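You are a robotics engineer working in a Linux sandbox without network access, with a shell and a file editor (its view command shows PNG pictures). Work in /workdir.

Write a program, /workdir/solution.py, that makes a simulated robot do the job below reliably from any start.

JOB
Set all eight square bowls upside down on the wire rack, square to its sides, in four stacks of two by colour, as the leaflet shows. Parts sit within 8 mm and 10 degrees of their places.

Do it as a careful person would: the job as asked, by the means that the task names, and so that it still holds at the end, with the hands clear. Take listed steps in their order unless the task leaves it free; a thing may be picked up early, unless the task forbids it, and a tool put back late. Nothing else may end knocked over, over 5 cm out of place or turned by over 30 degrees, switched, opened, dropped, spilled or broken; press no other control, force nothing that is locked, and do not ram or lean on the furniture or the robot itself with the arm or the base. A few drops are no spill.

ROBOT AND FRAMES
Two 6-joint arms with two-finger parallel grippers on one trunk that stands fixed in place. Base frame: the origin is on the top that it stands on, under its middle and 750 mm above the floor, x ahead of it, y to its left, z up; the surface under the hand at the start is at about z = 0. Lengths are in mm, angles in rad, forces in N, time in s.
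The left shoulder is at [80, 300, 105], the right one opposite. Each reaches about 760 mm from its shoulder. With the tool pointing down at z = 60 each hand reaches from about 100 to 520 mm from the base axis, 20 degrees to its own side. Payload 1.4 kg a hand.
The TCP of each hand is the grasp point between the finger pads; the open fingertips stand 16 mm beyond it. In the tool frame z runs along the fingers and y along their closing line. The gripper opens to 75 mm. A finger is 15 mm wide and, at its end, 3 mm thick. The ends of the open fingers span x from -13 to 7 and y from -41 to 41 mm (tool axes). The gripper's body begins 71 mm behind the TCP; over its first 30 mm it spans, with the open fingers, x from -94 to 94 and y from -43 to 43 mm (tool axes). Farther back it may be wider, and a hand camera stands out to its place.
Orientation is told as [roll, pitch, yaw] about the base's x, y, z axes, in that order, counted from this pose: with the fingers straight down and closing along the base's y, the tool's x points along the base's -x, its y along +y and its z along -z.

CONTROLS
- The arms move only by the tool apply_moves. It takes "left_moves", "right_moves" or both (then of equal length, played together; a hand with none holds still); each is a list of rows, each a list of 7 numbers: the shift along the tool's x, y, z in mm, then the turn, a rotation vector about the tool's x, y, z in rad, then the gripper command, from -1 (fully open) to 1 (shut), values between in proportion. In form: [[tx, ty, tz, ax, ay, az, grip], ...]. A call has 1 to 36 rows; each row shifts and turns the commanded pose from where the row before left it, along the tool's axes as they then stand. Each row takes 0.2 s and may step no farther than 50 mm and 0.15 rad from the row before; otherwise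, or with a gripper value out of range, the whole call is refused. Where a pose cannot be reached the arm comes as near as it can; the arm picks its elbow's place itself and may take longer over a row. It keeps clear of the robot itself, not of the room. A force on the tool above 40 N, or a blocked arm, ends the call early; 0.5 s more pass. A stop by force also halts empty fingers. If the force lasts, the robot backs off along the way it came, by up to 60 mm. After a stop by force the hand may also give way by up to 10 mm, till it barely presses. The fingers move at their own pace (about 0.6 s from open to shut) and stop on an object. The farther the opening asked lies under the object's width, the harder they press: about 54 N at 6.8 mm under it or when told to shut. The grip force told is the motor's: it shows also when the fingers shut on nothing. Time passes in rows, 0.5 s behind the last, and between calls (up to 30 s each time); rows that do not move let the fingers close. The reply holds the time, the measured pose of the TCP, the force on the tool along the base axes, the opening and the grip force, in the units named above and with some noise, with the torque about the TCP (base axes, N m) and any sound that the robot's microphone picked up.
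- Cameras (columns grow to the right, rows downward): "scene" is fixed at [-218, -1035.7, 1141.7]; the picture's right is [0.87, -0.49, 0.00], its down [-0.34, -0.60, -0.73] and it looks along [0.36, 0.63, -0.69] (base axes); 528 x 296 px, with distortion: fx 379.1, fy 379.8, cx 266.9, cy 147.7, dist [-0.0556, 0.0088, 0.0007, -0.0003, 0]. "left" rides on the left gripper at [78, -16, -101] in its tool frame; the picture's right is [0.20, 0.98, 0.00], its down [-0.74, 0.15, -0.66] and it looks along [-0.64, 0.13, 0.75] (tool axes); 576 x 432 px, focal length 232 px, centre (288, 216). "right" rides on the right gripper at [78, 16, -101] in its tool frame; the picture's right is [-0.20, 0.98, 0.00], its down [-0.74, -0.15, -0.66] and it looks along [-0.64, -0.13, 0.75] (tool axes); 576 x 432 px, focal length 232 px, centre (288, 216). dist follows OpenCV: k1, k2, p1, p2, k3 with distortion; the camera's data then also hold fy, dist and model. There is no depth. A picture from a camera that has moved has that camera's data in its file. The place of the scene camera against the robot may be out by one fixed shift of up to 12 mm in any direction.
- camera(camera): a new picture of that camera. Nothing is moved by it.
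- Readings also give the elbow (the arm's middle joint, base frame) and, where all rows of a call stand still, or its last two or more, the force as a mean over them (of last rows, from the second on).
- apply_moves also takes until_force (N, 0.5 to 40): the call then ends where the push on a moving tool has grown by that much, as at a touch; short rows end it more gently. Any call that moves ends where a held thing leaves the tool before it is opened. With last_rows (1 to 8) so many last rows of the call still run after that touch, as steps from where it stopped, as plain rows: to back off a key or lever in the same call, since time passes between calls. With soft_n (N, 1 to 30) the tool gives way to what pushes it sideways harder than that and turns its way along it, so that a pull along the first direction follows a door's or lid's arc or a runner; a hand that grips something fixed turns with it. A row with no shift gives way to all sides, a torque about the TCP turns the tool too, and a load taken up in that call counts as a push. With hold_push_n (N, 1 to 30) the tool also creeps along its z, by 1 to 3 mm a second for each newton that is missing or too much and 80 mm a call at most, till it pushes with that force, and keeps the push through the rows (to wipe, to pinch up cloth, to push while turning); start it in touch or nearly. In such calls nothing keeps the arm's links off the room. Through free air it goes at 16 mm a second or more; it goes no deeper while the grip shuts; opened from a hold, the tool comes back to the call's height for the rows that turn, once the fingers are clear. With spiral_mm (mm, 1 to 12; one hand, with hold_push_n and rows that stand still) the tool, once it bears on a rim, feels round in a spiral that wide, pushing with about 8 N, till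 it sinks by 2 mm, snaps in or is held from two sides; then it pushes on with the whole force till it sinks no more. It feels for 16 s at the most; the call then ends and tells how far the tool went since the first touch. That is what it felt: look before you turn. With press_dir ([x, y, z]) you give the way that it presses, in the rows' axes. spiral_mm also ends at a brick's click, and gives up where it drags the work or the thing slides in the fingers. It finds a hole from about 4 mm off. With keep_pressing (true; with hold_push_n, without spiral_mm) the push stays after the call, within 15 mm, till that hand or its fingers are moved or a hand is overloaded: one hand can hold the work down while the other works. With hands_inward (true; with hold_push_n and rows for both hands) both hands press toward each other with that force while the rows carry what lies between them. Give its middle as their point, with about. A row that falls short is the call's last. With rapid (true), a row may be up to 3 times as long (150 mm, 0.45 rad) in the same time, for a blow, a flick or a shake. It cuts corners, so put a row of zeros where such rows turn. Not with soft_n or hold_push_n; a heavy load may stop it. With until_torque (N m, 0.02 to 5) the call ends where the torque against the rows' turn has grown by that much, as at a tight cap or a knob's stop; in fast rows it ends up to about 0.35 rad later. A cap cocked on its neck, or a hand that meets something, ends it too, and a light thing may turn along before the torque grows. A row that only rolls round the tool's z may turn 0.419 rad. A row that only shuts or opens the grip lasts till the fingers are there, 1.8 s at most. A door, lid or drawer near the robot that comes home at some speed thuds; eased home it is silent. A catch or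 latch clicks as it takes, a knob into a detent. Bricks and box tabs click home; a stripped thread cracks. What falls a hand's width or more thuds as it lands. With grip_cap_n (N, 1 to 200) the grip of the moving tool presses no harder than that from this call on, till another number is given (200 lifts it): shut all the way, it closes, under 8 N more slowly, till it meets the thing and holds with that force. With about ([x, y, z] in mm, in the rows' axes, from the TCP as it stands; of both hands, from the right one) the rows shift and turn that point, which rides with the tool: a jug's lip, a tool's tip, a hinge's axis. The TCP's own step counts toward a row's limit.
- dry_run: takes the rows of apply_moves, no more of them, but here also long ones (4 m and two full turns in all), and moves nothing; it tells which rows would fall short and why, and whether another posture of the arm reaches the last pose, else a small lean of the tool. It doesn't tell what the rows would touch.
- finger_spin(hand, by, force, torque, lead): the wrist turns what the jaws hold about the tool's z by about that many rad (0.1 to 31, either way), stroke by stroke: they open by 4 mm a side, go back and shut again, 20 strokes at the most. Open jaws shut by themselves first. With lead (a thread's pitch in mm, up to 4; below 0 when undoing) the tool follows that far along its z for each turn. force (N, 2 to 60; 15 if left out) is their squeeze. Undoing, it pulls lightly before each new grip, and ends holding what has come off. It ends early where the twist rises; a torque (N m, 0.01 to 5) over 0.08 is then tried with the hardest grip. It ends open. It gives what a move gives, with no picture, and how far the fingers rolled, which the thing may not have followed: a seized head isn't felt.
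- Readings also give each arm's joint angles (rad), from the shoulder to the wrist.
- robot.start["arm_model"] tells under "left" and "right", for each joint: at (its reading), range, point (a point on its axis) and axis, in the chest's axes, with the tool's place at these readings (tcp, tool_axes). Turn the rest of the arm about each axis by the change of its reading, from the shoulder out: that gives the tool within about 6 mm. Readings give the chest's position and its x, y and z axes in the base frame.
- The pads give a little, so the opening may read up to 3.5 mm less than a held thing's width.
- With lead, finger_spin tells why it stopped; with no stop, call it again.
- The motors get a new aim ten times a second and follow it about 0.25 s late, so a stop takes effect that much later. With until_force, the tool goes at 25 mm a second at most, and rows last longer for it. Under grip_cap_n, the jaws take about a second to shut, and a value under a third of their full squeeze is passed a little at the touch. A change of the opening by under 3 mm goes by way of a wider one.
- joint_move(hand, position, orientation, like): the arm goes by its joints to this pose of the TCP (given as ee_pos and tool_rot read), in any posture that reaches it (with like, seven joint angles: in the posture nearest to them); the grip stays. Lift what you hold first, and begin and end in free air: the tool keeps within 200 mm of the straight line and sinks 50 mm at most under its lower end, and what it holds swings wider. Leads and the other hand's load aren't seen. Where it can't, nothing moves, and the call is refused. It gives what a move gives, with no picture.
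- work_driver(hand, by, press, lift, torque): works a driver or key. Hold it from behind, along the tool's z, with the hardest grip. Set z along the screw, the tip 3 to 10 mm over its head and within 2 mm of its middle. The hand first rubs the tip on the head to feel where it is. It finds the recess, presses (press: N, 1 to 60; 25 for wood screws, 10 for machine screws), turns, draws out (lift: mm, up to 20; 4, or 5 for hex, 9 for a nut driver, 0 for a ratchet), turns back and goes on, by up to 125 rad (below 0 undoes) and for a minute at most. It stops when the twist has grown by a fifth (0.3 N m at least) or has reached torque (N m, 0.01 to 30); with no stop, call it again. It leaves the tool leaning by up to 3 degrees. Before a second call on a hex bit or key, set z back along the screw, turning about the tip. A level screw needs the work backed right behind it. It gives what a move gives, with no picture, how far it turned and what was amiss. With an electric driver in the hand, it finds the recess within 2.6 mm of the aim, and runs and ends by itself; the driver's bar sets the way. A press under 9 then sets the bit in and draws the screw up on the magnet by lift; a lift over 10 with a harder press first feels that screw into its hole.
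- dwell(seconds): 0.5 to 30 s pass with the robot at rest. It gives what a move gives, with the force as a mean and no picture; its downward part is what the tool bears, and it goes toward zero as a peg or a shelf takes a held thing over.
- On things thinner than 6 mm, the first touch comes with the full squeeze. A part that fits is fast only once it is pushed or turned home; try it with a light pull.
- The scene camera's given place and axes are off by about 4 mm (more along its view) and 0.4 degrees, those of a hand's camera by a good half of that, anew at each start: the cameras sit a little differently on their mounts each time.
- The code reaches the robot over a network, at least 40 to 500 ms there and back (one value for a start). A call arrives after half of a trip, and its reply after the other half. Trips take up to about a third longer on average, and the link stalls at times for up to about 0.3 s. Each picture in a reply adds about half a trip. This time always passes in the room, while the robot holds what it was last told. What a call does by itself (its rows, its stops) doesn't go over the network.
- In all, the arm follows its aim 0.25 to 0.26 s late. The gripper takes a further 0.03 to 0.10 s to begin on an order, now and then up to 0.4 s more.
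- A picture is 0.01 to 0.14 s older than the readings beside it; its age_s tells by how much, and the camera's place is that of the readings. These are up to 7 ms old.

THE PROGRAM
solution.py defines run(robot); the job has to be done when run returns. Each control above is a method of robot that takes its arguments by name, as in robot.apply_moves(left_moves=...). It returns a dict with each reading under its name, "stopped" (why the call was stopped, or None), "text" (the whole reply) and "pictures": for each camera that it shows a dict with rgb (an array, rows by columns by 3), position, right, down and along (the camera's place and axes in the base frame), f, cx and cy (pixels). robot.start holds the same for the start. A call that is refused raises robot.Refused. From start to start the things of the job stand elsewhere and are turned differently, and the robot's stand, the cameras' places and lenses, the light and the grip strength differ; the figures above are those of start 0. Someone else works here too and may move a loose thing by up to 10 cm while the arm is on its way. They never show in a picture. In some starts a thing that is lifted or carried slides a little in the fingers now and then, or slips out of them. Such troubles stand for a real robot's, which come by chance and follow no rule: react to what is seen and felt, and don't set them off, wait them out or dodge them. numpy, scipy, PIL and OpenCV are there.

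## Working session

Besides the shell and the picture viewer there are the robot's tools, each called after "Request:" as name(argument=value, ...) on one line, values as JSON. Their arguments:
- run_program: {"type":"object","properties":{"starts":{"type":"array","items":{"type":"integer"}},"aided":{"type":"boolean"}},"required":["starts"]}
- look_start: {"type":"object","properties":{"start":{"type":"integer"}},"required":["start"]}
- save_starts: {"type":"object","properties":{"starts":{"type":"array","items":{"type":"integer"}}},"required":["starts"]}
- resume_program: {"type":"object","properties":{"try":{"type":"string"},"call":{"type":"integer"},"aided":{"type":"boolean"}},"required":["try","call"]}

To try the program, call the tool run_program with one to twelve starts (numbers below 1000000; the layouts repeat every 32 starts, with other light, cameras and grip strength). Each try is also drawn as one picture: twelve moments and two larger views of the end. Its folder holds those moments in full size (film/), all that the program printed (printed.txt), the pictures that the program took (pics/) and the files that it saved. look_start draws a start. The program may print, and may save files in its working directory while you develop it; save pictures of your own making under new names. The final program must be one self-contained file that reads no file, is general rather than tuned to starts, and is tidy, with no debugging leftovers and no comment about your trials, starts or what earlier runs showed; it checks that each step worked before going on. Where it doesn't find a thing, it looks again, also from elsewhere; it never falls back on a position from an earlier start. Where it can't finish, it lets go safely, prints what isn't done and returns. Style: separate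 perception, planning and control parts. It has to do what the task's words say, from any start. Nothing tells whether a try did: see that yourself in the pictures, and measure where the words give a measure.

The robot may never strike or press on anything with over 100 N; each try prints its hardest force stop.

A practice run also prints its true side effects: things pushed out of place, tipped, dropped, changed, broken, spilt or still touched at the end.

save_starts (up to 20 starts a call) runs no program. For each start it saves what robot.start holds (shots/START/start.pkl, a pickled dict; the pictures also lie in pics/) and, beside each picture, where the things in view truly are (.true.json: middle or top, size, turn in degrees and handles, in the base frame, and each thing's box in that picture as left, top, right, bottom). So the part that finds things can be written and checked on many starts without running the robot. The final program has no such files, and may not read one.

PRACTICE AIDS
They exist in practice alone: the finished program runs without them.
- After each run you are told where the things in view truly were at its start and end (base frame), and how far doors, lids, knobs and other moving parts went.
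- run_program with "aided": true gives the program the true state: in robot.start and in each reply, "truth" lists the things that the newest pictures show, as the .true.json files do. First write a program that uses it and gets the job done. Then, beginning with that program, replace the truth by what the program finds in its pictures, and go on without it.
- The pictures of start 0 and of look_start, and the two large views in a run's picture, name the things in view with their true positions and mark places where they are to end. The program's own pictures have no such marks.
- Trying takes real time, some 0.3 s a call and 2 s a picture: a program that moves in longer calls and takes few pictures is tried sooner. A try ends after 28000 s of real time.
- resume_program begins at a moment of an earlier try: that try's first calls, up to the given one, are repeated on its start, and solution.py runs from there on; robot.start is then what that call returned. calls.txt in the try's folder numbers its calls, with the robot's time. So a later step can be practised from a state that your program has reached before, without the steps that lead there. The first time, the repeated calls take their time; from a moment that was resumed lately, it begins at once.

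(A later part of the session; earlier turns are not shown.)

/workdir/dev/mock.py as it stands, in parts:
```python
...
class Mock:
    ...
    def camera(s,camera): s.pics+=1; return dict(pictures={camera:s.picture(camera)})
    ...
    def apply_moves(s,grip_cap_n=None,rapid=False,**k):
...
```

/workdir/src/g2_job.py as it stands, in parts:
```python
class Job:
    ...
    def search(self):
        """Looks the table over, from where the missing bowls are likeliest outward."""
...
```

```bash
cd /workdir
cat > dev/ho.py <<'X'
import sys,re,glob
for d in sorted(glob.glob('/workdir/runs/'+sys.argv[1]+'*/trace.txt')):
    print(d[14:-10]); L=open(d).read().split('\n')
    for i,l in enumerate(L):
        if '== hand_over' not in l: continue
        j=next((k for k in range(i+1,len(L)) if re.search('== (inspect|recover|take|set_down)',L[k])),len(L)); B=L[i:j]; t=' '.join(B)
        g=[x for x in B if re.search(r'grip \w+ 67',x)]; p=[k for k,x in enumerate(B) if ' part ' in x]; pre=B[:p[0]] if p else B; post=B[p[0]:] if p else []
        g=[x.split()[5] for x in pre if re.search(r'grip \w+ 67',x)]; f=[re.search(r'\[.*\]',x)[0] for x in pre if re.search(r'grip \w+ 67',x)]
        ih=lambda X:[re.search(r"inhand', (\[.*?\])",x)[1] for x in X if 'inhand' in x]
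        er=[re.search(r'err (\[.*?\])',x)[1] for x in pre if 'inhand' in x and 'err' in x]
        st=re.search(r'stopped in row (\d+)',t); pl=re.search(r'tilt (\d+)',t)
        print(l.split()[0],l.split()[4][0],l.split()[5][:2],pl and pl[1],g,f[-1:] and f[-1],'err',er[-1:] and er[-1],'->',f'DROP row {st[1]}' if st else (post[0].split()[4],(ih(post) or [''])[0]) if post else 'none')
X
python dev/ho.py 022
```

```text
022_start1
47 l bl 117 ['72.9'] [5.4, -0.8, -0.2] err [-0.4  0.3  1.9] -> ('72.9', '[-2.2, 0.7, 1.0, -0.2, 0.5, -2.2]')
80 r pi 122 ['73.3'] [3.7, 3.3, 0.8] err [-4.8  0.3  1.2] -> ('73.2', '[-0.9, -0.1, 0.4, -1.1, -0.6, -0.4]')
115 l gr 130 ['73.1'] [2.8, -1.9, 2.3] err [-1.4 -1.7  0.6] -> ('73.1', '[-1.3, 0.3, 0.5, 0.3, 0.1, -1.0]')
152 r ye 119 ['67.2'] [-1.5, 1.7, -0.3] err [-3.1  0.4  3.5] -> DROP row 1
171 r ye 116 ['73.0'] [1.5, 1.3, 0.9] err [-3.5  0.9  3. ] -> ('73.0', '[-1.9, -1.4, -0.1, -1.5, -0.2, 1.8]')
222 l bl 121 ['69.2', '73.2'] [-1.8, -2.0, 0.5] err [-0.9 -0.3 -0.9] -> ('73.2', '[1.4, 0.5, -0.6, -0.3, -1.8, -3.7]')
287 r pi 125 ['73.1'] [3.0, 2.1, 1.2] err [-1.1 -0.   3.6] -> ('73.0', '[0.2, -0.4, -0.2, -1.7, -3.2, -1.0]')
336 l gr 137 ['73.1'] [5.0, -0.9, 2.9] err [-1.6 -0.4  0.2] -> ('73.4', '[-1.4, 0.8, 1.0, 1.5, -0.8, -0.8]')
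390 r ye 131 [] [] err [-1.8  0.6  3.3] -> none
403 r ye 136 ['72.0', '73.1'] [0.3, 0.3, 1.0] err [1.1 0.9 3.2] -> ('73.0', '[0.7, -0.5, -0.9, -2.0, -3.4, -0.6]')
022_start3
41 l bl 117 [] [] err [-1.3  1.   1.4] -> none
51 l bl 117 ['72.7'] [1.8, -2.5, 0.2] err [-1.3  0.4  1.4] -> DROP row 3
130 r pi 120 ['73.0'] [6.2, 1.5, 1.2] err [-3.4  2.1  1.8] -> DROP row 16
199 l gr 120 ['72.9'] [-0.1, -3.1, 1.1] err [-5.6 -6.2  1.3] -> ('71.8', '[-1.1, -0.5, -3.1, -1.3, -2.3, -0.3]')
232 r ye 126 ['72.9'] [10.4, 1.4, 4.2] err [-4.5 -0.1  1.8] -> ('72.7', '[-2.1, 0.4, 0.4, 2.2, 0.2, 1.5]')
280 l bl 133 ['73.2'] [2.9, -2.3, 4.1] err [-1.7 -0.6 -1. ] -> ('73.1', '[0.0, 0.0, 0.0, 0.0, 0.0, 0.0]')
331 r pi 124 ['73.0'] [4.3, 1.8, 2.4] err [-2.5  0.9  0.8] -> ('71.1', '[-2.1, 0.6, -1.7, 0.2, -1.2, -0.3]')
380 l gr 129 ['73.1'] [3.5, -3.7, 3.9] err [-2.1 -0.9  0.3] -> ('72.1', '[-3.2, -0.6, -0.6, -0.3, 0.4, 1.7]')
434 r ye 135 ['73.2'] [1.3, 2.6, -0.2] err [-1.9 -0.4  1.7] -> ('73.2', '[-3.3, 0.8, 3.3, 1.6, -0.1, -0.4]')
022_start4
45 l bl 119 ['67.1', '73.1'] [2.3, -3.2, 2.0] err [-2.6  0.1  1.4] -> ('73.0', '[-1.8, 1.1, 0.5, 2.6, -1.7, -0.3]')
82 r pi 111 ['73.5'] [2.8, 3.1, -0.3] err [-1.6 -1.   1.3] -> ('73.4', '[-0.3, -0.4, -0.0, -1.2, -2.3, 0.4]')
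132 l gr 129 ['72.3', '73.2'] [5.8, -0.9, 2.5] err [-0.9 -0.5 -0.5] -> ('73.2', '[-2.2, 0.3, 2.2, -0.6, -0.5, -1.3]')
183 r ye 116 ['73.3'] [1.1, -0.3, 0.7] err [-1.   0.1  2.1] -> ('73.1', '[-1.7, -0.2, 0.4, -0.0, 0.1, 0.7]')
233 l bl 125 ['72.6', '73.1'] [7.9, -1.5, 3.7] err [-2.5  0.5  1.2] -> ('73.1', '[-0.8, 0.1, 0.7, 3.2, -3.0, 2.4]')
285 r pi 126 ['73.1'] [1.4, 1.2, 0.8] err [0.2 0.8 2.6] -> ('71.4', '[-0.9, 0.9, -2.1, 0.8, -3.1, -0.9]')
334 l gr 132 ['66.8', '72.6', '73.1'] [3.6, -1.9, 2.2] err [ 0.8 -1.4  0.2] -> ('73.1', '[-2.0, 1.1, 2.3, 0.7, -0.9, -2.3]')
409 l gr 133 [] [] err [23.1 -6.5  1.4] -> none
414 l gr 131 ['73.3'] [6.9, -2.5, 3.9] err [0.  0.7 0.4] -> ('73.3', '[-0.8, 0.6, 0.1, 0.6, -0.5, -0.7]')
465 r ye 131 ['73.1'] [-2.2, 0.1, -0.2] err [-0.5  1.6  3. ] -> ('73.1', '[-0.7, -0.0, -0.3, -0.9, -1.1, -0.8]')
022_start6
61 l bl 119 ['67.1', '72.9'] [5.9, -5.4, 3.8] err [-1.9  1.8  1.3] -> DROP row 2
99 l bl 117 ['72.9'] [2.0, -2.7, 0.3] err [-0.5  0.3  1.5] -> DROP row 2
151 l bl 118 ['72.1', '73.2'] [-2.4, -3.2, -0.5] err [-0.2  0.8  1.6] -> DROP row 2
206 l bl 117 ['72.8'] [1.4, -1.6, 1.0] err [-0.9  2.5  0.5] -> ('71.9', '[-1.8, 0.2, -2.6, 0.9, -0.8, 1.0]')
244 r pi 121 ['67.2', '72.7'] [-4.3, 1.4, 0.1] err [-1.3  0.2  1.4] -> DROP row 2
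325 r pi 121 ['73.0'] [9.5, 2.9, 2.8] err [-0.2  0.8  3. ] -> ('72.4', '[-1.3, -0.0, -1.7, 0.2, -0.6, 0.4]')
368 l gr 129 ['73.3'] [4.5, -3.5, 2.1] err [-1.7  0.5 -0.3] -> DROP row 1
420 l gr 121 ['72.9'] [-0.8, -3.1, 0.0] err [-0.9 -0.   0.2] -> ('72.0', '[-2.5, 0.2, -1.1, 1.4, -0.8, 1.3]')
454 r ye 116 ['72.7'] [5.1, 1.6, 0.6] err [-1.   1.3  0.4] -> ('72.7', '[-3.0, 0.3, 0.4, 1.4, -0.5, 0.5]')
509 l bl 119 ['73.1'] [-4.3, -2.4, 0.2] err [-0.9  2.9  0. ] -> ('71.1', '[-3.1, -0.5, -3.8, 0.6, 3.2, 2.4]')
```

```bash
cd /workdir; sed -n 72,80p runs/022_start6/calls.txt | cut -c1-250; awk '$1>=66 && $1<=100' runs/022_start6/trace.txt | cut -c1-230; grep -h '!!' runs/022*/trace.txt | cut -c1-170
```

```text
72 144.2 s apply_moves
73 145.3 s apply_moves
74 146.2 s apply_moves
75 147.2 s apply_moves
76 148.0 s joint_move
77 149.4 s apply_moves
78 151.4 s apply_moves
79 152.2 s joint_move
80 154.3 s apply_moves
 66  138.5   trk right blue True m 0.98 s 0.51 n1 est [ 37.5 -57.5 220.8] tilt 117 err [-3.5 -2.5  1.8] ttilt 118 ('inhand', [-2.2, -2.4, -3.6, 1.7, 3.7, 3.6], 'w', 2.2)
 68  140.7   settle right 1 [3.9 0.8] [1.  0.3] [3.9, -0.4, 0.3]
 69  140.7   trk right blue True m 0.97 s 0.83 n1 est [ 39.1 -53.2 220.3] tilt 118 err [-1.9  1.8  1.3] ttilt 118 ('inhand', [-0.4, -1.6, 0.2, 1.8, -0.2, 2.2], 'w', 2.2)
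 71  142.8   grip right 67.0 67.1 0.2 [-2.3, -3.3, 0.0] 0.8s
 72  144.2   grip right 75.0 74.6 0.1 [1.1, -0.6, -0.1] 1.4s
 74  146.2   grip right 67.0 72.9 48.4 [5.9, -5.4, 3.8] 0.9s
 75  147.2 !! apply_moves stopped in row 2 (right hand): the held thing left the tool; the commanded pose is now the measured one ['stopped in row 2 (right hand): the held thing left the tool; the commanded pose is now the measure
 75  147.2 PRINT the blue bowl has slipped from the right hand
 75  147.2 PRINT stopped in row 2 (right hand): the held thing left the tool; the commanded pose is now the measured one
 75  147.2 == recover
 77  149.4   grip right 75.0 75.2 0.1 [-0.5, -0.1, 0.1] 2.2s
 80  154.3 == inspect
 82  156.9   rack right True 0.117 seen 0.74 [-1.1  0.9  1.3 -0.1  0.2  0.1] [378.62 -34.41   0.02]
 82  156.9   trk right blue True m 1.00 s 0.82 n1 est [ -88.7 -441.6   20.7] tilt 1 err [ 3.3  0.4 -1.3] ttilt 0 0.0
 82  156.9   new right blue m 1.00 s 1.00 est [ 25.  -39.7 170.3] tilt 0 err [ 1.   0.3 -0.7] ttilt 0 149.4
 84  160.6   rack left True 0.107 seen 0.56 [-2.3 -0.2  0.9  0.1  0.2  0.2] [378.58 -34.41   0.02]
 84  160.6   trk left blue True m 0.94 s 1.00 n1 est [ 24.3 -40.3 171.1] tilt 0 err [ 0.3 -0.3  0.1] ttilt 0 149.4
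 84  160.6 == take blue
 87  168.3   trk left blue True m 0.96 s 0.66 n1 est [ 25.1 -37.1 171.2] tilt 1 err [1.1 2.9 0.2] ttilt 0 149.4
 87  168.3   trk left green True m 0.89 s 0.67 n1 est [ 96.1 291.2  21.2] tilt 1 err [ 0.1  5.2 -0.8] ttilt 0 0.0
 91  172.3   settle left 3 [5.4 0.9] [2.6 0.5] [5.1, -5.9, 4.0]
 92  172.3   trk left blue True m 0.91 s 0.97 n1 est [ 23.8 -38.5 172.7] tilt 1 err [-0.2  1.5  1.7] ttilt 0 149.4
 92  172.3   trk left green True m 0.88 s 0.89 n1 est [ 96.4 289.2  22.1] tilt 0 err [0.4 3.2 0.1] ttilt 0 0.0
 96  176.0   settle left 3 [3.  0.5] [2.5 0.2] [-1.5, 3.2, 0.4]
 97  176.9   grip left 0.0 2.4 49.4 [0.5, -1.4, 3.9] 0.9s
 99  178.7   trk left blue True m 0.96 s 0.88 n1 est [ 27.4 -18.8 232.1] tilt 1 err [ 4.4  2.2 -0.9] ttilt 1 ('inhand', [4.5, 0.2, -4.5, 0.1, 0.9, -0.6], 'w', 2.4)
 99  178.7 == hand_over left blue
 99  178.7   plan tilt 117 [-0. -1. 50.] turn 74
166  323.2 !! apply_moves stopped in row 1 (left hand): the held thing left the tool; the commanded pose is now the measured one ['stopped in row 1 (left hand): the held 
 68  137.9 !! apply_moves stopped in row 3 (right hand): the held thing left the tool; the commanded pose is now the measured one ['stopped in row 3 (right hand): the hel
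 87  166.6 !! apply_moves stopped in row 3 (right hand): the held thing left the tool; the commanded pose is now the measured one ['stopped in row 3 (right hand): the hel
143  255.0 !! apply_moves stopped in row 16 (left hand): the held thing left the tool; the commanded pose is now the measured one ['stopped in row 16 (left hand): the hel
359  685.2 !! apply_moves stopped in row 13 (right hand): the held thing left the tool; the commanded pose is now the measured one ['heard: thud', 'stopped in row 13 (rig
 75  147.2 !! apply_moves stopped in row 2 (right hand): the held thing left the tool; the commanded pose is now the measured one ['stopped in row 2 (right hand): the hel
112  197.7 !! apply_moves stopped in row 2 (right hand): the held thing left the tool; the commanded pose is now the measured one ['stopped in row 2 (right hand): the hel
166  282.6 !! apply_moves stopped in row 2 (right hand): the held thing left the tool; the commanded pose is now the measured one ['stopped in row 2 (right hand): the hel
259  431.3 !! apply_moves stopped in row 2 (left hand): the held thing left the tool; the commanded pose is now the measured one ['stopped in row 2 (left hand): the held 
380  629.6 !! apply_moves stopped in row 1 (right hand): the held thing left the tool; the commanded pose is now the measured one ['stopped in row 1 (right hand): the hel
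551  934.8 !! apply_moves stopped in row 1 (right hand): the held thing left the tool; the commanded pose is now the measured one ['stopped in row 1 (right hand): the hel
631 1070.3 !! apply_moves stopped in row 11 (right hand): the held thing left the tool; the commanded pose is now the measured one ['stopped in row 11 (right hand): the h
673 1127.7 !! apply_moves stopped in row 16 (right hand): the held thing left the tool; the commanded pose is now the measured one ['heard: thud, thud', 'stopped in row 1
```

```bash
cd /workdir/dev; cat holds.py | head -30; python holds.py 021 | cut -c1-200 | head -60
```

```text
import sys,re,glob
for run in sys.argv[1:]:
  for d in sorted(glob.glob(f'/workdir/runs/{run}*')):
    print(d[-10:]); cur={}; 
    for l in open(d+'/trace.txt'):
        w=l.split()
        if len(w)<4 or not w[0].isdigit(): continue
        n,t=int(w[0]),float(w[1])
        if w[2]=='grip':
            h,o,wd=w[3],float(w[4]),float(w[5])
            if o in (0.,63.) or 55<o<74 or o<5: cur[h]=[t,f"{n} {h[0]} {'P' if o<10 else 'B'} w{wd} f{float(w[6]):.0f}:"]
            elif h in cur: print(' ',cur.pop(h)[1],'| open')
        if w[2]=='trk' and 'inhand' in l and w[3] in cur:
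            v=eval(l[l.index("('inhand'"):])
            if (v[3]>10)==('B' in cur[w[3]][1]): cur[w[3]][1]+=f" +{t-cur[w[3]][0]:.0f}s w{v[3]} ({v[1][0]:.0f},{v[1][2]:.0f},{v[1][4]:.0f}°)"
        if 'left the tool' in l and w[2]=='!!':
            h='left' if '(left' in l else 'right'
            if h in cur: c=cur.pop(h); print(' ',c[1],f'| DROP +{t-c[0]:.0f}s','thud' in l)
021_start1
  41 l P w2.2 f60: +2s w2.2 (1,1,1°) +13s w2.2 (0,2,1°) | open
  55 r B w73.4 f53: +7s w73.1 (0,-0,-1°) | open
  94 l B w72.2 f58: | open
  81 r P w2.4 f59: +2s w2.4 (-0,2,0°) +13s w2.4 (-1,0,-0°) | open
  97 l B w73.1 f53: +6s w73.1 (-0,0,-2°) | open
  118 l P w2.4 f60: +2s w2.4 (1,3,0°) +11s w2.4 (0,2,-0°) | open
  131 r B w73.0 f59: +8s w72.9 (0,-0,-0°) | open
  149 r P w2.2 f60: +2s w2.2 (3,-2,0°) +10s w2.2 (8,-4,-2°) | open
  161 l B w73.4 f60: +7s w73.4 (-1,1,-1°) | open
  225 r P w2.6 f60: +2s w2.6 (0,-1,1°) +9s w2.3 (0,3,0°) | open
  243 l P w2.4 f60: +2s w2.4 (1,3,0°) +8s w2.4 (1,3,-0°) +22s w2.4 (1,3,-0°) | open
  263 r B w73.3 f58: | DROP +5s True
  570 l B w72.9 f60: +2s w72.9 (1,-0,-1°) +10s w72.1 (-0,-2,2°) | open
  589 l B w73.1 f58: +2s w73.0 (0,-0,-0°) +9s w73.0 (0,0,-0°) | open
  687 l P w2.3 f60: +2s w2.3 (1,5,1°) +12s w2.3 (3,3,-0°) | open
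  718 l B w71.5 f45: | open
  706 r P w2.1 f60: +2s w1.7 (2,0,-0°) +8s w1.7 (4,-2,-1°) | open
  721 l B w72.9 f59: | DROP +8s True
  976 r P w2.1 f60: +2s w2.1 (-0,-0,-1°) +11s w2.1 (-1,1,0°) | open
  1005 r B w72.6 f57: | open
  993 l P w2.3 f60: +2s w2.3 (0,2,-1°) +10s w2.3 (-1,2,-0°) | open
  1008 r B w73.6 f55: | DROP +5s True
  1110 l P w2.3 f60: +2s w2.3 (0,0,-0°) +10s w2.3 (0,1,-0°) | open
  1142 l B w72.4 f57: | open
  1128 r P w2.4 f59: +2s w2.3 (1,1,-0°) +7s w2.3 (3,-0,-1°) | open
  1145 l B w72.7 f59: | DROP +8s False
021_start3
  52 r B w73.2 f44: | DROP +1s False
  87 l P w2.6 f50: +2s w2.6 (1,-1,0°) +10s w2.6 (-1,2,1°) | open
  99 r B w72.8 f49: +7s w72.7 (-4,3,-2°) | open
  132 l B w72.5 f48: | open
  121 r P w2.4 f50: +2s w2.4 (1,1,-1°) +10s w2.4 (-1,1,1°) | open
  135 l B w73.3 f50: +6s w73.3 (2,-0,-2°) | open
  212 r P w2.1 f50: +2s w2.1 (-0,-1,0°) +8s w2.1 (0,-1,-0°) | open
  222 l B w73.4 f50: +8s w73.1 (0,-0,-1°) | open
  268 r B w73.8 f48: | DROP +1s False
  285 r P w2.5 f50: +2s w2.5 (1,0,-1°) +9s w2.5 (1,-1,-1°) | open
  300 l P w2.3 f50: +2s w2.3 (0,-0,-0°) +10s w2.3 (-1,1,-0°) | open
  312 r B w73.2 f50: +8s w72.0 (-2,-2,-1°) | open
  330 r P w2.5 f50: +2s w2.5 (-1,-1,0°) +10s w2.5 (1,-1,-1°) | open
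  341 l B w72.8 f50: +6s w72.7 (-3,2,-0°) | open
  358 r P w2.3 f50: +2s w2.5 (1,-1,1°) +13s w2.5 (-0,-0,-3°) | open
  375 l P w2.8 f50: +2s w2.8 (-0,0,0°) +10s w2.8 (-1,2,-0°) | open
  387 r B w73.4 f46: +6s w71.3 (0,0,0°) | open
  405 l P w2.4 f50: +2s w2.4 (0,1,0°) +10s w2.4 (1,0,-0°) | open
  421 r P w2.5 f50: +2s w2.6 (3,-1,-1°) +9s w2.6 (2,2,-1°) | open
  434 l B w73.1 f50: +7s w73.0 (2,-1,-0°) | open
  457 r B w72.6 f49: | open
  460 r B w73.3 f49: +2s w73.3 (1,-1,-2°) | DROP +5s True
  477 r B w73.1 f49: +2s w72.7 (-2,-1,-1°) +5s w72.7 (-2,-1,-1°) | open
  497 r B w72.7 f50: +2s w72.7 (-1,-2,-1°) +2s w72.7 (-1,-2,-1°) | open
  518 r B w72.9 f50: +2s w72.8 (-2,-0,-0°) +6s w72.7 (-3,0,0°) | open
  542 r B w73.2 f49: +2s w72.9 (-0,-2,-1°) +7s w72.6 (-0,-2,-1°) | open
  564 r B w72.9 f50: +2s w72.4 (-2,-1,-1°) +6s w72.4 (-3,-0,-1°) | open
021_start4
  42 l P w2.4 f60: +2s w2.4 (1,2,0°) +11s w2.4 (-0,2,0°) | open
  53 r B w72.7 f59: +8s w72.6 (-2,-0,1°) | open
  76 r P w2.0 f61: +2s w2.0 (-2,2,-1°) +11s w1.9 (-2,2,3°) | open
  88 l B w72.8 f59: +8s w72.8 (-2,2,-2°) | open
```

```bash
cd /workdir; cat > solution.py <<'X'
import numpy as np
def g(w): return 1-2*w/75
def run(robot):
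    def show(t,r): print(t,r['clock'],'L',r['left_grip_width'],r['left_grasp_force'],r['left_contact_force'],'R',r['right_grip_width'],r['right_grasp_force'],r['right_contact_force'],r['right_ee_pos'],(r['stopped'] or '')[:60])
    show('start',robot.start)
    show('dwell',robot.dwell(seconds=1.5))
    for w in (6,12,36):
        show(w,robot.apply_moves(left_moves=[[0]*6+[g(w)]]))
        show('dwell',robot.dwell(seconds=1.0))
    robot.camera(camera='right'); robot.camera(camera='left')
X
```

```text
(no output)
```

Request:
resume_program(try="022_start6", call=74, aided=true)

```text
start 6: the program ran to its end; ended at 157 s after 9 calls; force stops 0; side effects: blue bowl is still touched; picture: runs/023_start6/film.png
truly, at the start (base frame, mm): square bowl middle [276.0, 212.0, 22.0], turned -72.0 degrees; square bowl middle [433.0, -455.0, 22.0], turned -70.0 degrees; square bowl middle [261.0, 415.0, 22.0], turned -10.0 degrees; square bowl middle [374.0, -318.0, 22.0], turned 17.0 degrees; square bowl middle [479.0, 248.0, 22.0], turned -78.0 degrees; square bowl middle [172.0, -186.0, 22.0], turned -42.0 degrees; square bowl middle [466.0, 430.0, 22.0], turned 179.0 degrees; square bowl middle [291.0, -480.0, 22.0], turned 1.0 degrees; bowl leaflet middle [618.0, -416.0, 133.0], turned -90.0 degrees; wire rack middle [383.0, -38.0, 86.0], turned -90.0 degrees
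truly, at the end (base frame, mm): square bowl middle [276.0, 212.0, 22.0], turned -72.0 degrees; square bowl middle [433.0, -455.0, 22.0], turned -70.0 degrees; square bowl middle [261.0, 415.0, 22.0], turned -10.0 degrees; square bowl middle [374.0, -318.0, 22.0], turned 17.0 degrees; square bowl middle [479.0, 248.0, 22.0], turned -78.0 degrees; square bowl middle [172.0, -186.0, 22.0], turned -42.0 degrees; square bowl middle [419.0, -81.0, 215.0], turned 134.0 degrees; square bowl middle [291.0, -480.0, 22.0], turned 1.0 degrees; wire rack middle [383.0, -38.0, 86.0], turned -90.0 degrees; bowl leaflet middle [618.0, -416.0, 133.0], turned -90.0 degrees
start 146.8 L 2.3 50.2 [-0.5, 1.4, 1.7] R 73.2 49.7 [1.9, -5.0, 2.8] [429.8, -106.7, 225.1] 
dwell 148.8 L 2.3 49.9 [-0.4, 1.3, 2.5] R 73.0 49.3 [3.2, -3.9, 2.5] [429.8, -106.7, 225.0] 
6 150.1 L 6.8 0.1 [0.8, -0.3, 2.0] R 71.2 39.9 [1.2, -1.0, 1.3] [425.6, -101.2, 225.7] 
dwell 151.6 L 6.8 0.0 [0.0, 0.3, 1.6] R 71.2 40.4 [1.5, -1.3, 2.1] [425.5, -101.1, 225.5] 
12 152.4 L 11.7 0.0 [1.3, 0.4, 0.7] R 71.2 40.5 [1.4, -1.1, 1.7] [425.4, -101.1, 225.4] 
dwell 153.9 L 11.7 0.1 [-0.1, -0.3, 0.5] R 71.2 40.5 [1.5, -1.9, 2.1] [425.3, -101.0, 225.3] 
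36 154.9 L 36.1 0.0 [-1.9, 1.7, 1.6] R 71.2 39.6 [1.6, -1.0, 2.0] [425.1, -100.9, 225.0] 
dwell 156.5 L 36.1 0.1 [-0.4, 0.6, 1.7] R 71.2 40.3 [1.0, -0.6, 1.9] [425.0, -100.8, 224.9]
```

```bash
cd /workdir; cat > dev/expo.py <<'X'
import numpy as np
from scipy.spatial.transform import Rotation
def g(w): return 1-2*w/75
class E:
    def __init__(s,robot,taker='right'):
        s.r=robot; s.t=taker; s.g='left' if taker=='right' else 'right'; s.w={s.t:67,s.g:0}; s.last=robot.start; s.p0=None; s.show('start',robot.start)
    def show(s,t,r):
        s.last=r; p=np.array([r[s.g+'_ee_pos'],r[s.t+'_ee_pos']]); s.p0=p if s.p0 is None else s.p0
        print(t,'G',r[s.g+'_grip_width'],r[s.g+'_contact_force'],(p-s.p0)[0].round(1),'T',r[s.t+'_grip_width'],r[s.t+'_grasp_force'],r[s.t+'_contact_force'],(p-s.p0)[1].round(1),(r['stopped'] or '')[:50])
    def rot(s,h): return Rotation.from_euler('xyz',s.last[h+'_tool_rot']).as_matrix()@np.diag([-1,1,-1])
    def move(s,h,d,n=2): s.show(f'move {h[0]}',s.r.apply_moves(**{h+'_moves':[[*(s.rot(h).T@d/n).tolist(),0,0,0,g(s.w[h])]]*n}))
    def grip(s,h,w,**k): s.w[h]=w; s.show(f'grip {h[0]} {w}',s.r.apply_moves(**{h+'_moves':[[0]*6+[g(w)]]},**k))
    def dwell(s,t=1): s.show('dwell',s.r.dwell(seconds=t))
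X
cat > solution.py <<'X'
import sys; sys.path.insert(0,'/workdir/dev')
from expo import *
def run(robot):
    e=E(robot)
    e.move('right',np.array([2.1,-2.7,-.3])); e.move('right',np.array([2.1,-2.7,-.3])); e.move('right',np.array([2.1,-2.7,-.3])); e.dwell(2)
    e.grip('left',6); e.dwell(); e.grip('left',36)
X
```

```text
(no output)
```

Request:
resume_program(try="022_start6", call=74, aided=true)

```text
start 6: the program ran to its end; ended at 156 s after 7 calls; force stops 0; side effects: blue bowl is still touched; picture: runs/024_start6/film.png
truly, at the start (base frame, mm): square bowl middle [276.0, 212.0, 22.0], turned -72.0 degrees; square bowl middle [433.0, -455.0, 22.0], turned -70.0 degrees; square bowl middle [261.0, 415.0, 22.0], turned -10.0 degrees; square bowl middle [374.0, -318.0, 22.0], turned 17.0 degrees; square bowl middle [479.0, 248.0, 22.0], turned -78.0 degrees; square bowl middle [172.0, -186.0, 22.0], turned -42.0 degrees; square bowl middle [466.0, 430.0, 22.0], turned 179.0 degrees; square bowl middle [291.0, -480.0, 22.0], turned 1.0 degrees; bowl leaflet middle [618.0, -416.0, 133.0], turned -90.0 degrees; wire rack middle [383.0, -38.0, 86.0], turned -90.0 degrees
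truly, at the end (base frame, mm): square bowl middle [276.0, 212.0, 22.0], turned -72.0 degrees; square bowl middle [433.0, -455.0, 22.0], turned -70.0 degrees; square bowl middle [261.0, 415.0, 22.0], turned -10.0 degrees; square bowl middle [374.0, -318.0, 22.0], turned 17.0 degrees; square bowl middle [479.0, 248.0, 22.0], turned -78.0 degrees; square bowl middle [172.0, -186.0, 22.0], turned -42.0 degrees; square bowl middle [422.0, -89.0, 213.0], turned 135.0 degrees; square bowl middle [291.0, -480.0, 22.0], turned 1.0 degrees; wire rack middle [383.0, -38.0, 86.0], turned -90.0 degrees; bowl leaflet middle [618.0, -416.0, 133.0], turned -90.0 degrees
start G 2.3 [-0.5, 1.4, 1.7] [0. 0. 0.] T 73.2 49.7 [1.9, -5.0, 2.8] [0. 0. 0.] 
move r G 2.3 [-0.2, 1.2, 2.6] [-0.1  0.  -0.2] T 73.3 48.9 [-2.2, -2.0, 0.7] [ 0.1 -0.3 -0.3] 
move r G 2.3 [-0.7, 1.8, 2.1] [-0.9  0.  -1. ] T 72.7 47.2 [-4.5, -0.3, -1.2] [-0.1 -0.9 -1.1] 
move r G 2.3 [-0.1, 1.0, 2.4] [-0.8  0.  -1.2] T 72.3 46.4 [-4.0, -0.4, -0.9] [ 0.2 -1.2 -1.4] 
dwell G 2.3 [-0.1, 1.3, 2.2] [-0.8  0.1 -1.3] T 72.3 46.0 [-4.1, -1.1, 0.8] [ 0.3 -1.3 -1.5] 
grip l 6 G 6.8 [-0.5, 0.8, 2.2] [-0.9  0.  -1.2] T 72.2 45.9 [-7.9, 2.2, -0.7] [-0.4 -1.2 -2.3] 
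dwell G 6.8 [-1.6, 1.6, 1.5] [-1.   0.  -1.2] T 72.4 45.1 [-3.9, 0.1, 1.2] [-1.5 -1.  -3.6] 
grip l 36 G 35.6 [-0.4, 2.7, 0.6] [-1.1 -0.1 -0.8] T 72.4 45.0 [-4.7, 1.1, 0.1] [-1.5 -0.9 -3.6]
```

```bash
cd /workdir; cat > solution.py <<'X'
import sys; sys.path.insert(0,'/workdir/dev')
from expo import *
def run(robot):
    e=E(robot)
    e.grip('right',70.5); e.dwell()
    e.grip('left',6); e.dwell(); e.grip('left',36); e.grip('right',67); e.dwell(2); e.grip('right',60); e.dwell(2)
X
```

```text
(no output)
```

Request:
resume_program(try="022_start6", call=74, aided=true)

```text
start 6: the program ran to its end; ended at 160 s after 9 calls; force stops 0; side effects: blue bowl is still touched; picture: runs/025_start6/film.png
truly, at the start (base frame, mm): square bowl middle [276.0, 212.0, 22.0], turned -72.0 degrees; square bowl middle [433.0, -455.0, 22.0], turned -70.0 degrees; square bowl middle [261.0, 415.0, 22.0], turned -10.0 degrees; square bowl middle [374.0, -318.0, 22.0], turned 17.0 degrees; square bowl middle [479.0, 248.0, 22.0], turned -78.0 degrees; square bowl middle [172.0, -186.0, 22.0], turned -42.0 degrees; square bowl middle [466.0, 430.0, 22.0], turned 179.0 degrees; square bowl middle [291.0, -480.0, 22.0], turned 1.0 degrees; bowl leaflet middle [618.0, -416.0, 133.0], turned -90.0 degrees; wire rack middle [383.0, -38.0, 86.0], turned -90.0 degrees
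truly, at the end (base frame, mm): square bowl middle [276.0, 212.0, 22.0], turned -72.0 degrees; square bowl middle [433.0, -455.0, 22.0], turned -70.0 degrees; square bowl middle [261.0, 415.0, 22.0], turned -10.0 degrees; square bowl middle [374.0, -318.0, 22.0], turned 17.0 degrees; square bowl middle [479.0, 248.0, 22.0], turned -78.0 degrees; square bowl middle [172.0, -186.0, 22.0], turned -42.0 degrees; square bowl middle [411.0, -82.0, 186.0], turned -54.0 degrees; square bowl middle [291.0, -480.0, 22.0], turned 1.0 degrees; wire rack middle [383.0, -38.0, 86.0], turned -90.0 degrees; bowl leaflet middle [618.0, -416.0, 133.0], turned -90.0 degrees
start G 2.3 [-0.5, 1.4, 1.7] [0. 0. 0.] T 73.2 49.7 [1.9, -5.0, 2.8] [0. 0. 0.] 
grip r 70.5 G 2.3 [-0.3, 1.1, 2.5] [ 0.   0.  -0.2] T 73.4 26.8 [3.2, -3.7, 2.5] [0. 0. 0.] 
dwell G 2.3 [-0.9, 1.9, 2.2] [ 0.   0.1 -0.4] T 73.4 26.6 [2.6, -3.7, 2.8] [ 0.   0.  -0.2] 
grip l 6 G 6.7 [0.0, 0.6, -1.0] [ 0.1  0.5 -0.4] T 73.2 0.0 [4.6, -0.8, 2.3] [-3.6  4.9  0.7] stopped in row 1 (right hand): the held thing left
dwell G 5.5 [0.6, -0.3, -0.6] [ 0.2  0.4 -1.2] T 70.6 0.1 [1.6, -0.6, 0.7] [-2.8  4.5  0. ] 
grip l 36 G 35.9 [-0.5, 0.4, 1.2] [ 0.   0.2 -0.7] T 70.6 0.1 [2.5, -0.3, 1.0] [-2.8  4.6  0. ] 
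grip r 67 G 35.9 [-0.5, -0.9, 1.3] [ 0.   0.2 -0.7] T 67.4 0.2 [0.1, 0.0, -0.4] [-2.9  4.6  0. ] 
dwell G 35.9 [-0.4, 0.8, 0.6] [-0.1  0.1 -0.7] T 67.4 0.0 [-0.2, -0.1, 0.1] [-2.9  4.7  0.1] 
grip r 60 G 35.9 [-0.6, 0.4, 0.7] [-0.1  0.1 -0.7] T 60.3 0.0 [-1.3, 0.0, -1.7] [-2.9  4.4  0.2] 
dwell G 35.9 [0.0, -0.3, 0.6] [-0.1  0.1 -0.8] T 60.3 0.0 [-1.0, -0.7, 0.0] [-2.9  4.4  0.2]
```

```bash
cd /workdir; cat > solution.py <<'X'
import sys; sys.path.insert(0,'/workdir/dev')
from expo import *
def run(robot):
    e=E(robot)
    e.dwell(7); e.grip('left',36); e.dwell()
X
```

```text
(no output)
```

Request:
resume_program(try="022_start6", call=74, aided=true)

```text
start 6: the program ran to its end; ended at 157 s after 3 calls; force stops 0; side effects: none; picture: runs/026_start6/film.png
truly, at the start (base frame, mm): square bowl middle [276.0, 212.0, 22.0], turned -72.0 degrees; square bowl middle [433.0, -455.0, 22.0], turned -70.0 degrees; square bowl middle [261.0, 415.0, 22.0], turned -10.0 degrees; square bowl middle [374.0, -318.0, 22.0], turned 17.0 degrees; square bowl middle [479.0, 248.0, 22.0], turned -78.0 degrees; square bowl middle [172.0, -186.0, 22.0], turned -42.0 degrees; square bowl middle [466.0, 430.0, 22.0], turned 179.0 degrees; square bowl middle [291.0, -480.0, 22.0], turned 1.0 degrees; bowl leaflet middle [618.0, -416.0, 133.0], turned -90.0 degrees; wire rack middle [383.0, -38.0, 86.0], turned -90.0 degrees
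truly, at the end (base frame, mm): square bowl middle [276.0, 212.0, 22.0], turned -72.0 degrees; square bowl middle [433.0, -455.0, 22.0], turned -70.0 degrees; square bowl middle [261.0, 415.0, 22.0], turned -10.0 degrees; square bowl middle [374.0, -318.0, 22.0], turned 17.0 degrees; square bowl middle [479.0, 248.0, 22.0], turned -78.0 degrees; square bowl middle [172.0, -186.0, 22.0], turned -42.0 degrees; square bowl middle [369.0, -123.0, 171.0], turned 2.0 degrees; square bowl middle [291.0, -480.0, 22.0], turned 1.0 degrees; wire rack middle [383.0, -38.0, 86.0], turned -90.0 degrees; bowl leaflet middle [618.0, -416.0, 133.0], turned -90.0 degrees
start G 2.3 [-0.5, 1.4, 1.7] [0. 0. 0.] T 73.2 49.7 [1.9, -5.0, 2.8] [0. 0. 0.] 
dwell G 2.3 [-0.9, 2.1, 2.6] [-0.3  0.  -0.8] T 73.3 49.2 [2.0, -4.1, 2.5] [-0.1  0.1 -0.5] 
grip l 36 G 36.5 [0.6, -0.5, 0.6] [-0.2  0.5 -0.6] T 67.3 0.1 [3.2, -2.0, 2.4] [-4.6  5.6  0.7] stopped in row 1 (right hand): the held thing left
dwell G 36.5 [-0.2, 0.6, 0.8] [-0.2  0.5 -0.7] T 67.3 0.0 [0.7, 0.3, 0.7] [-4.5  5.3  0.6]
```

```bash
cd /workdir; cat > solution.py <<'X'
import sys; sys.path.insert(0,'/workdir/dev')
from expo import *
def run(robot):
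    e=E(robot)
    for c in (15,8,4,2,1): e.grip('left',0,grip_cap_n=c)
    e.grip('left',36,grip_cap_n=200); e.dwell()
X
```

```text
(no output)
```

Request:
resume_program(try="022_start6", call=74, aided=true)

```text
start 6: the program ran to its end; ended at 154 s after 7 calls; force stops 0; side effects: blue bowl is still touched; blue bowl does not stay where it was left; picture: runs/027_start6/film.png
truly, at the start (base frame, mm): square bowl middle [276.0, 212.0, 22.0], turned -72.0 degrees; square bowl middle [433.0, -455.0, 22.0], turned -70.0 degrees; square bowl middle [261.0, 415.0, 22.0], turned -10.0 degrees; square bowl middle [374.0, -318.0, 22.0], turned 17.0 degrees; square bowl middle [479.0, 248.0, 22.0], turned -78.0 degrees; square bowl middle [172.0, -186.0, 22.0], turned -42.0 degrees; square bowl middle [466.0, 430.0, 22.0], turned 179.0 degrees; square bowl middle [291.0, -480.0, 22.0], turned 1.0 degrees; bowl leaflet middle [618.0, -416.0, 133.0], turned -90.0 degrees; wire rack middle [383.0, -38.0, 86.0], turned -90.0 degrees
truly, at the end (base frame, mm): square bowl middle [276.0, 212.0, 22.0], turned -72.0 degrees; square bowl middle [433.0, -455.0, 22.0], turned -70.0 degrees; square bowl middle [261.0, 415.0, 22.0], turned -10.0 degrees; square bowl middle [374.0, -318.0, 22.0], turned 17.0 degrees; square bowl middle [479.0, 248.0, 22.0], turned -78.0 degrees; square bowl middle [172.0, -186.0, 22.0], turned -42.0 degrees; square bowl middle [419.0, -82.0, 216.0], turned 134.0 degrees; square bowl middle [291.0, -480.0, 22.0], turned 1.0 degrees; wire rack middle [383.0, -38.0, 86.0], turned -90.0 degrees; bowl leaflet middle [618.0, -416.0, 133.0], turned -90.0 degrees
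start G 2.3 [-0.5, 1.4, 1.7] [0. 0. 0.] T 73.2 49.7 [1.9, -5.0, 2.8] [0. 0. 0.] 
grip l 0 G 2.9 [-0.6, 2.5, 3.1] [-0.1  0.  -0.2] T 73.1 49.6 [1.7, -5.2, 2.9] [ 0.   0.  -0.1] 
grip l 0 G 2.7 [-1.2, 2.1, 1.2] [-0.1  0.  -0.2] T 73.1 49.2 [0.9, -4.5, 3.2] [-0.1  0.  -0.2] 
grip l 0 G 3.2 [-0.8, 2.3, 1.8] [-0.1  0.1 -0.3] T 73.1 49.2 [1.2, -4.5, 1.9] [-0.1  0.  -0.3] 
grip l 0 G 3.2 [-0.3, 2.0, 1.5] [-0.2  0.1 -0.4] T 73.1 49.5 [2.6, -3.8, 1.8] [-0.1  0.  -0.3] 
grip l 0 G 3.2 [-0.1, 1.5, 1.7] [-0.2  0.1 -0.5] T 73.1 48.9 [1.1, -3.5, 1.7] [-0.1  0.1 -0.4] 
grip l 36 G 36.0 [0.4, 1.2, 2.4] [-0.2  0.1 -0.5] T 71.4 40.0 [1.4, -1.2, 2.6] [-4.3  5.7  0.5] 
dwell G 36.0 [-0.3, 1.1, 1.8] [-0.5 -0.1 -0.9] T 71.4 40.4 [0.6, -1.0, 1.5] [-4.4  5.8  0.3]
```

```bash
cd /workdir; cat > solution.py <<'X'
import sys; sys.path.insert(0,'/workdir/dev')
from expo import *
def run(robot):
    e=E(robot)
    for k in range(3): e.move('left',np.array([-2.1,2.7,.3]))
    e.grip('left',36); e.dwell()
X
```

```text
(no output)
```

Request:
resume_program(try="022_start6", call=74, aided=true)

```text
start 6: the program ran to its end; ended at 152 s after 5 calls; force stops 0; side effects: blue bowl is still touched; picture: runs/028_start6/film.png
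truly, at the start (base frame, mm): square bowl middle [276.0, 212.0, 22.0], turned -72.0 degrees; square bowl middle [433.0, -455.0, 22.0], turned -70.0 degrees; square bowl middle [261.0, 415.0, 22.0], turned -10.0 degrees; square bowl middle [374.0, -318.0, 22.0], turned 17.0 degrees; square bowl middle [479.0, 248.0, 22.0], turned -78.0 degrees; square bowl middle [172.0, -186.0, 22.0], turned -42.0 degrees; square bowl middle [466.0, 430.0, 22.0], turned 179.0 degrees; square bowl middle [291.0, -480.0, 22.0], turned 1.0 degrees; bowl leaflet middle [618.0, -416.0, 133.0], turned -90.0 degrees; wire rack middle [383.0, -38.0, 86.0], turned -90.0 degrees
truly, at the end (base frame, mm): square bowl middle [276.0, 212.0, 22.0], turned -72.0 degrees; square bowl middle [433.0, -455.0, 22.0], turned -70.0 degrees; square bowl middle [261.0, 415.0, 22.0], turned -10.0 degrees; square bowl middle [374.0, -318.0, 22.0], turned 17.0 degrees; square bowl middle [479.0, 248.0, 22.0], turned -78.0 degrees; square bowl middle [172.0, -186.0, 22.0], turned -42.0 degrees; square bowl middle [419.0, -84.0, 216.0], turned 136.0 degrees; square bowl middle [291.0, -480.0, 22.0], turned 1.0 degrees; wire rack middle [383.0, -38.0, 86.0], turned -90.0 degrees; bowl leaflet middle [618.0, -416.0, 133.0], turned -90.0 degrees
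start G 2.3 [-0.5, 1.4, 1.7] [0. 0. 0.] T 73.2 49.7 [1.9, -5.0, 2.8] [0. 0. 0.] 
move l G 2.3 [-2.1, 1.9, 1.8] [-0.2  1.1 -0.1] T 72.9 48.4 [2.5, -4.3, 2.8] [-0.3  0.1  0.1] 
move l G 2.3 [3.3, -1.4, 0.9] [-1.8  1.7  0. ] T 73.0 47.2 [0.1, -3.6, 1.9] [-1.2  1.   0.2] 
move l G 2.3 [3.3, -2.3, -0.3] [-3.7  4.8  0. ] T 72.5 46.6 [1.2, -3.2, 2.0] [-2.9  2.6  0.7] 
grip l 36 G 36.5 [4.0, -1.1, 0.4] [-4.3  5.  -1.7] T 72.3 45.5 [1.7, -2.2, 1.8] [-4.2  4.8  0.5] 
dwell G 36.5 [4.0, -2.8, -0.2] [-4.4  5.  -1.8] T 72.3 46.0 [1.8, -1.9, 1.9] [-4.3  4.9  0.4]
```

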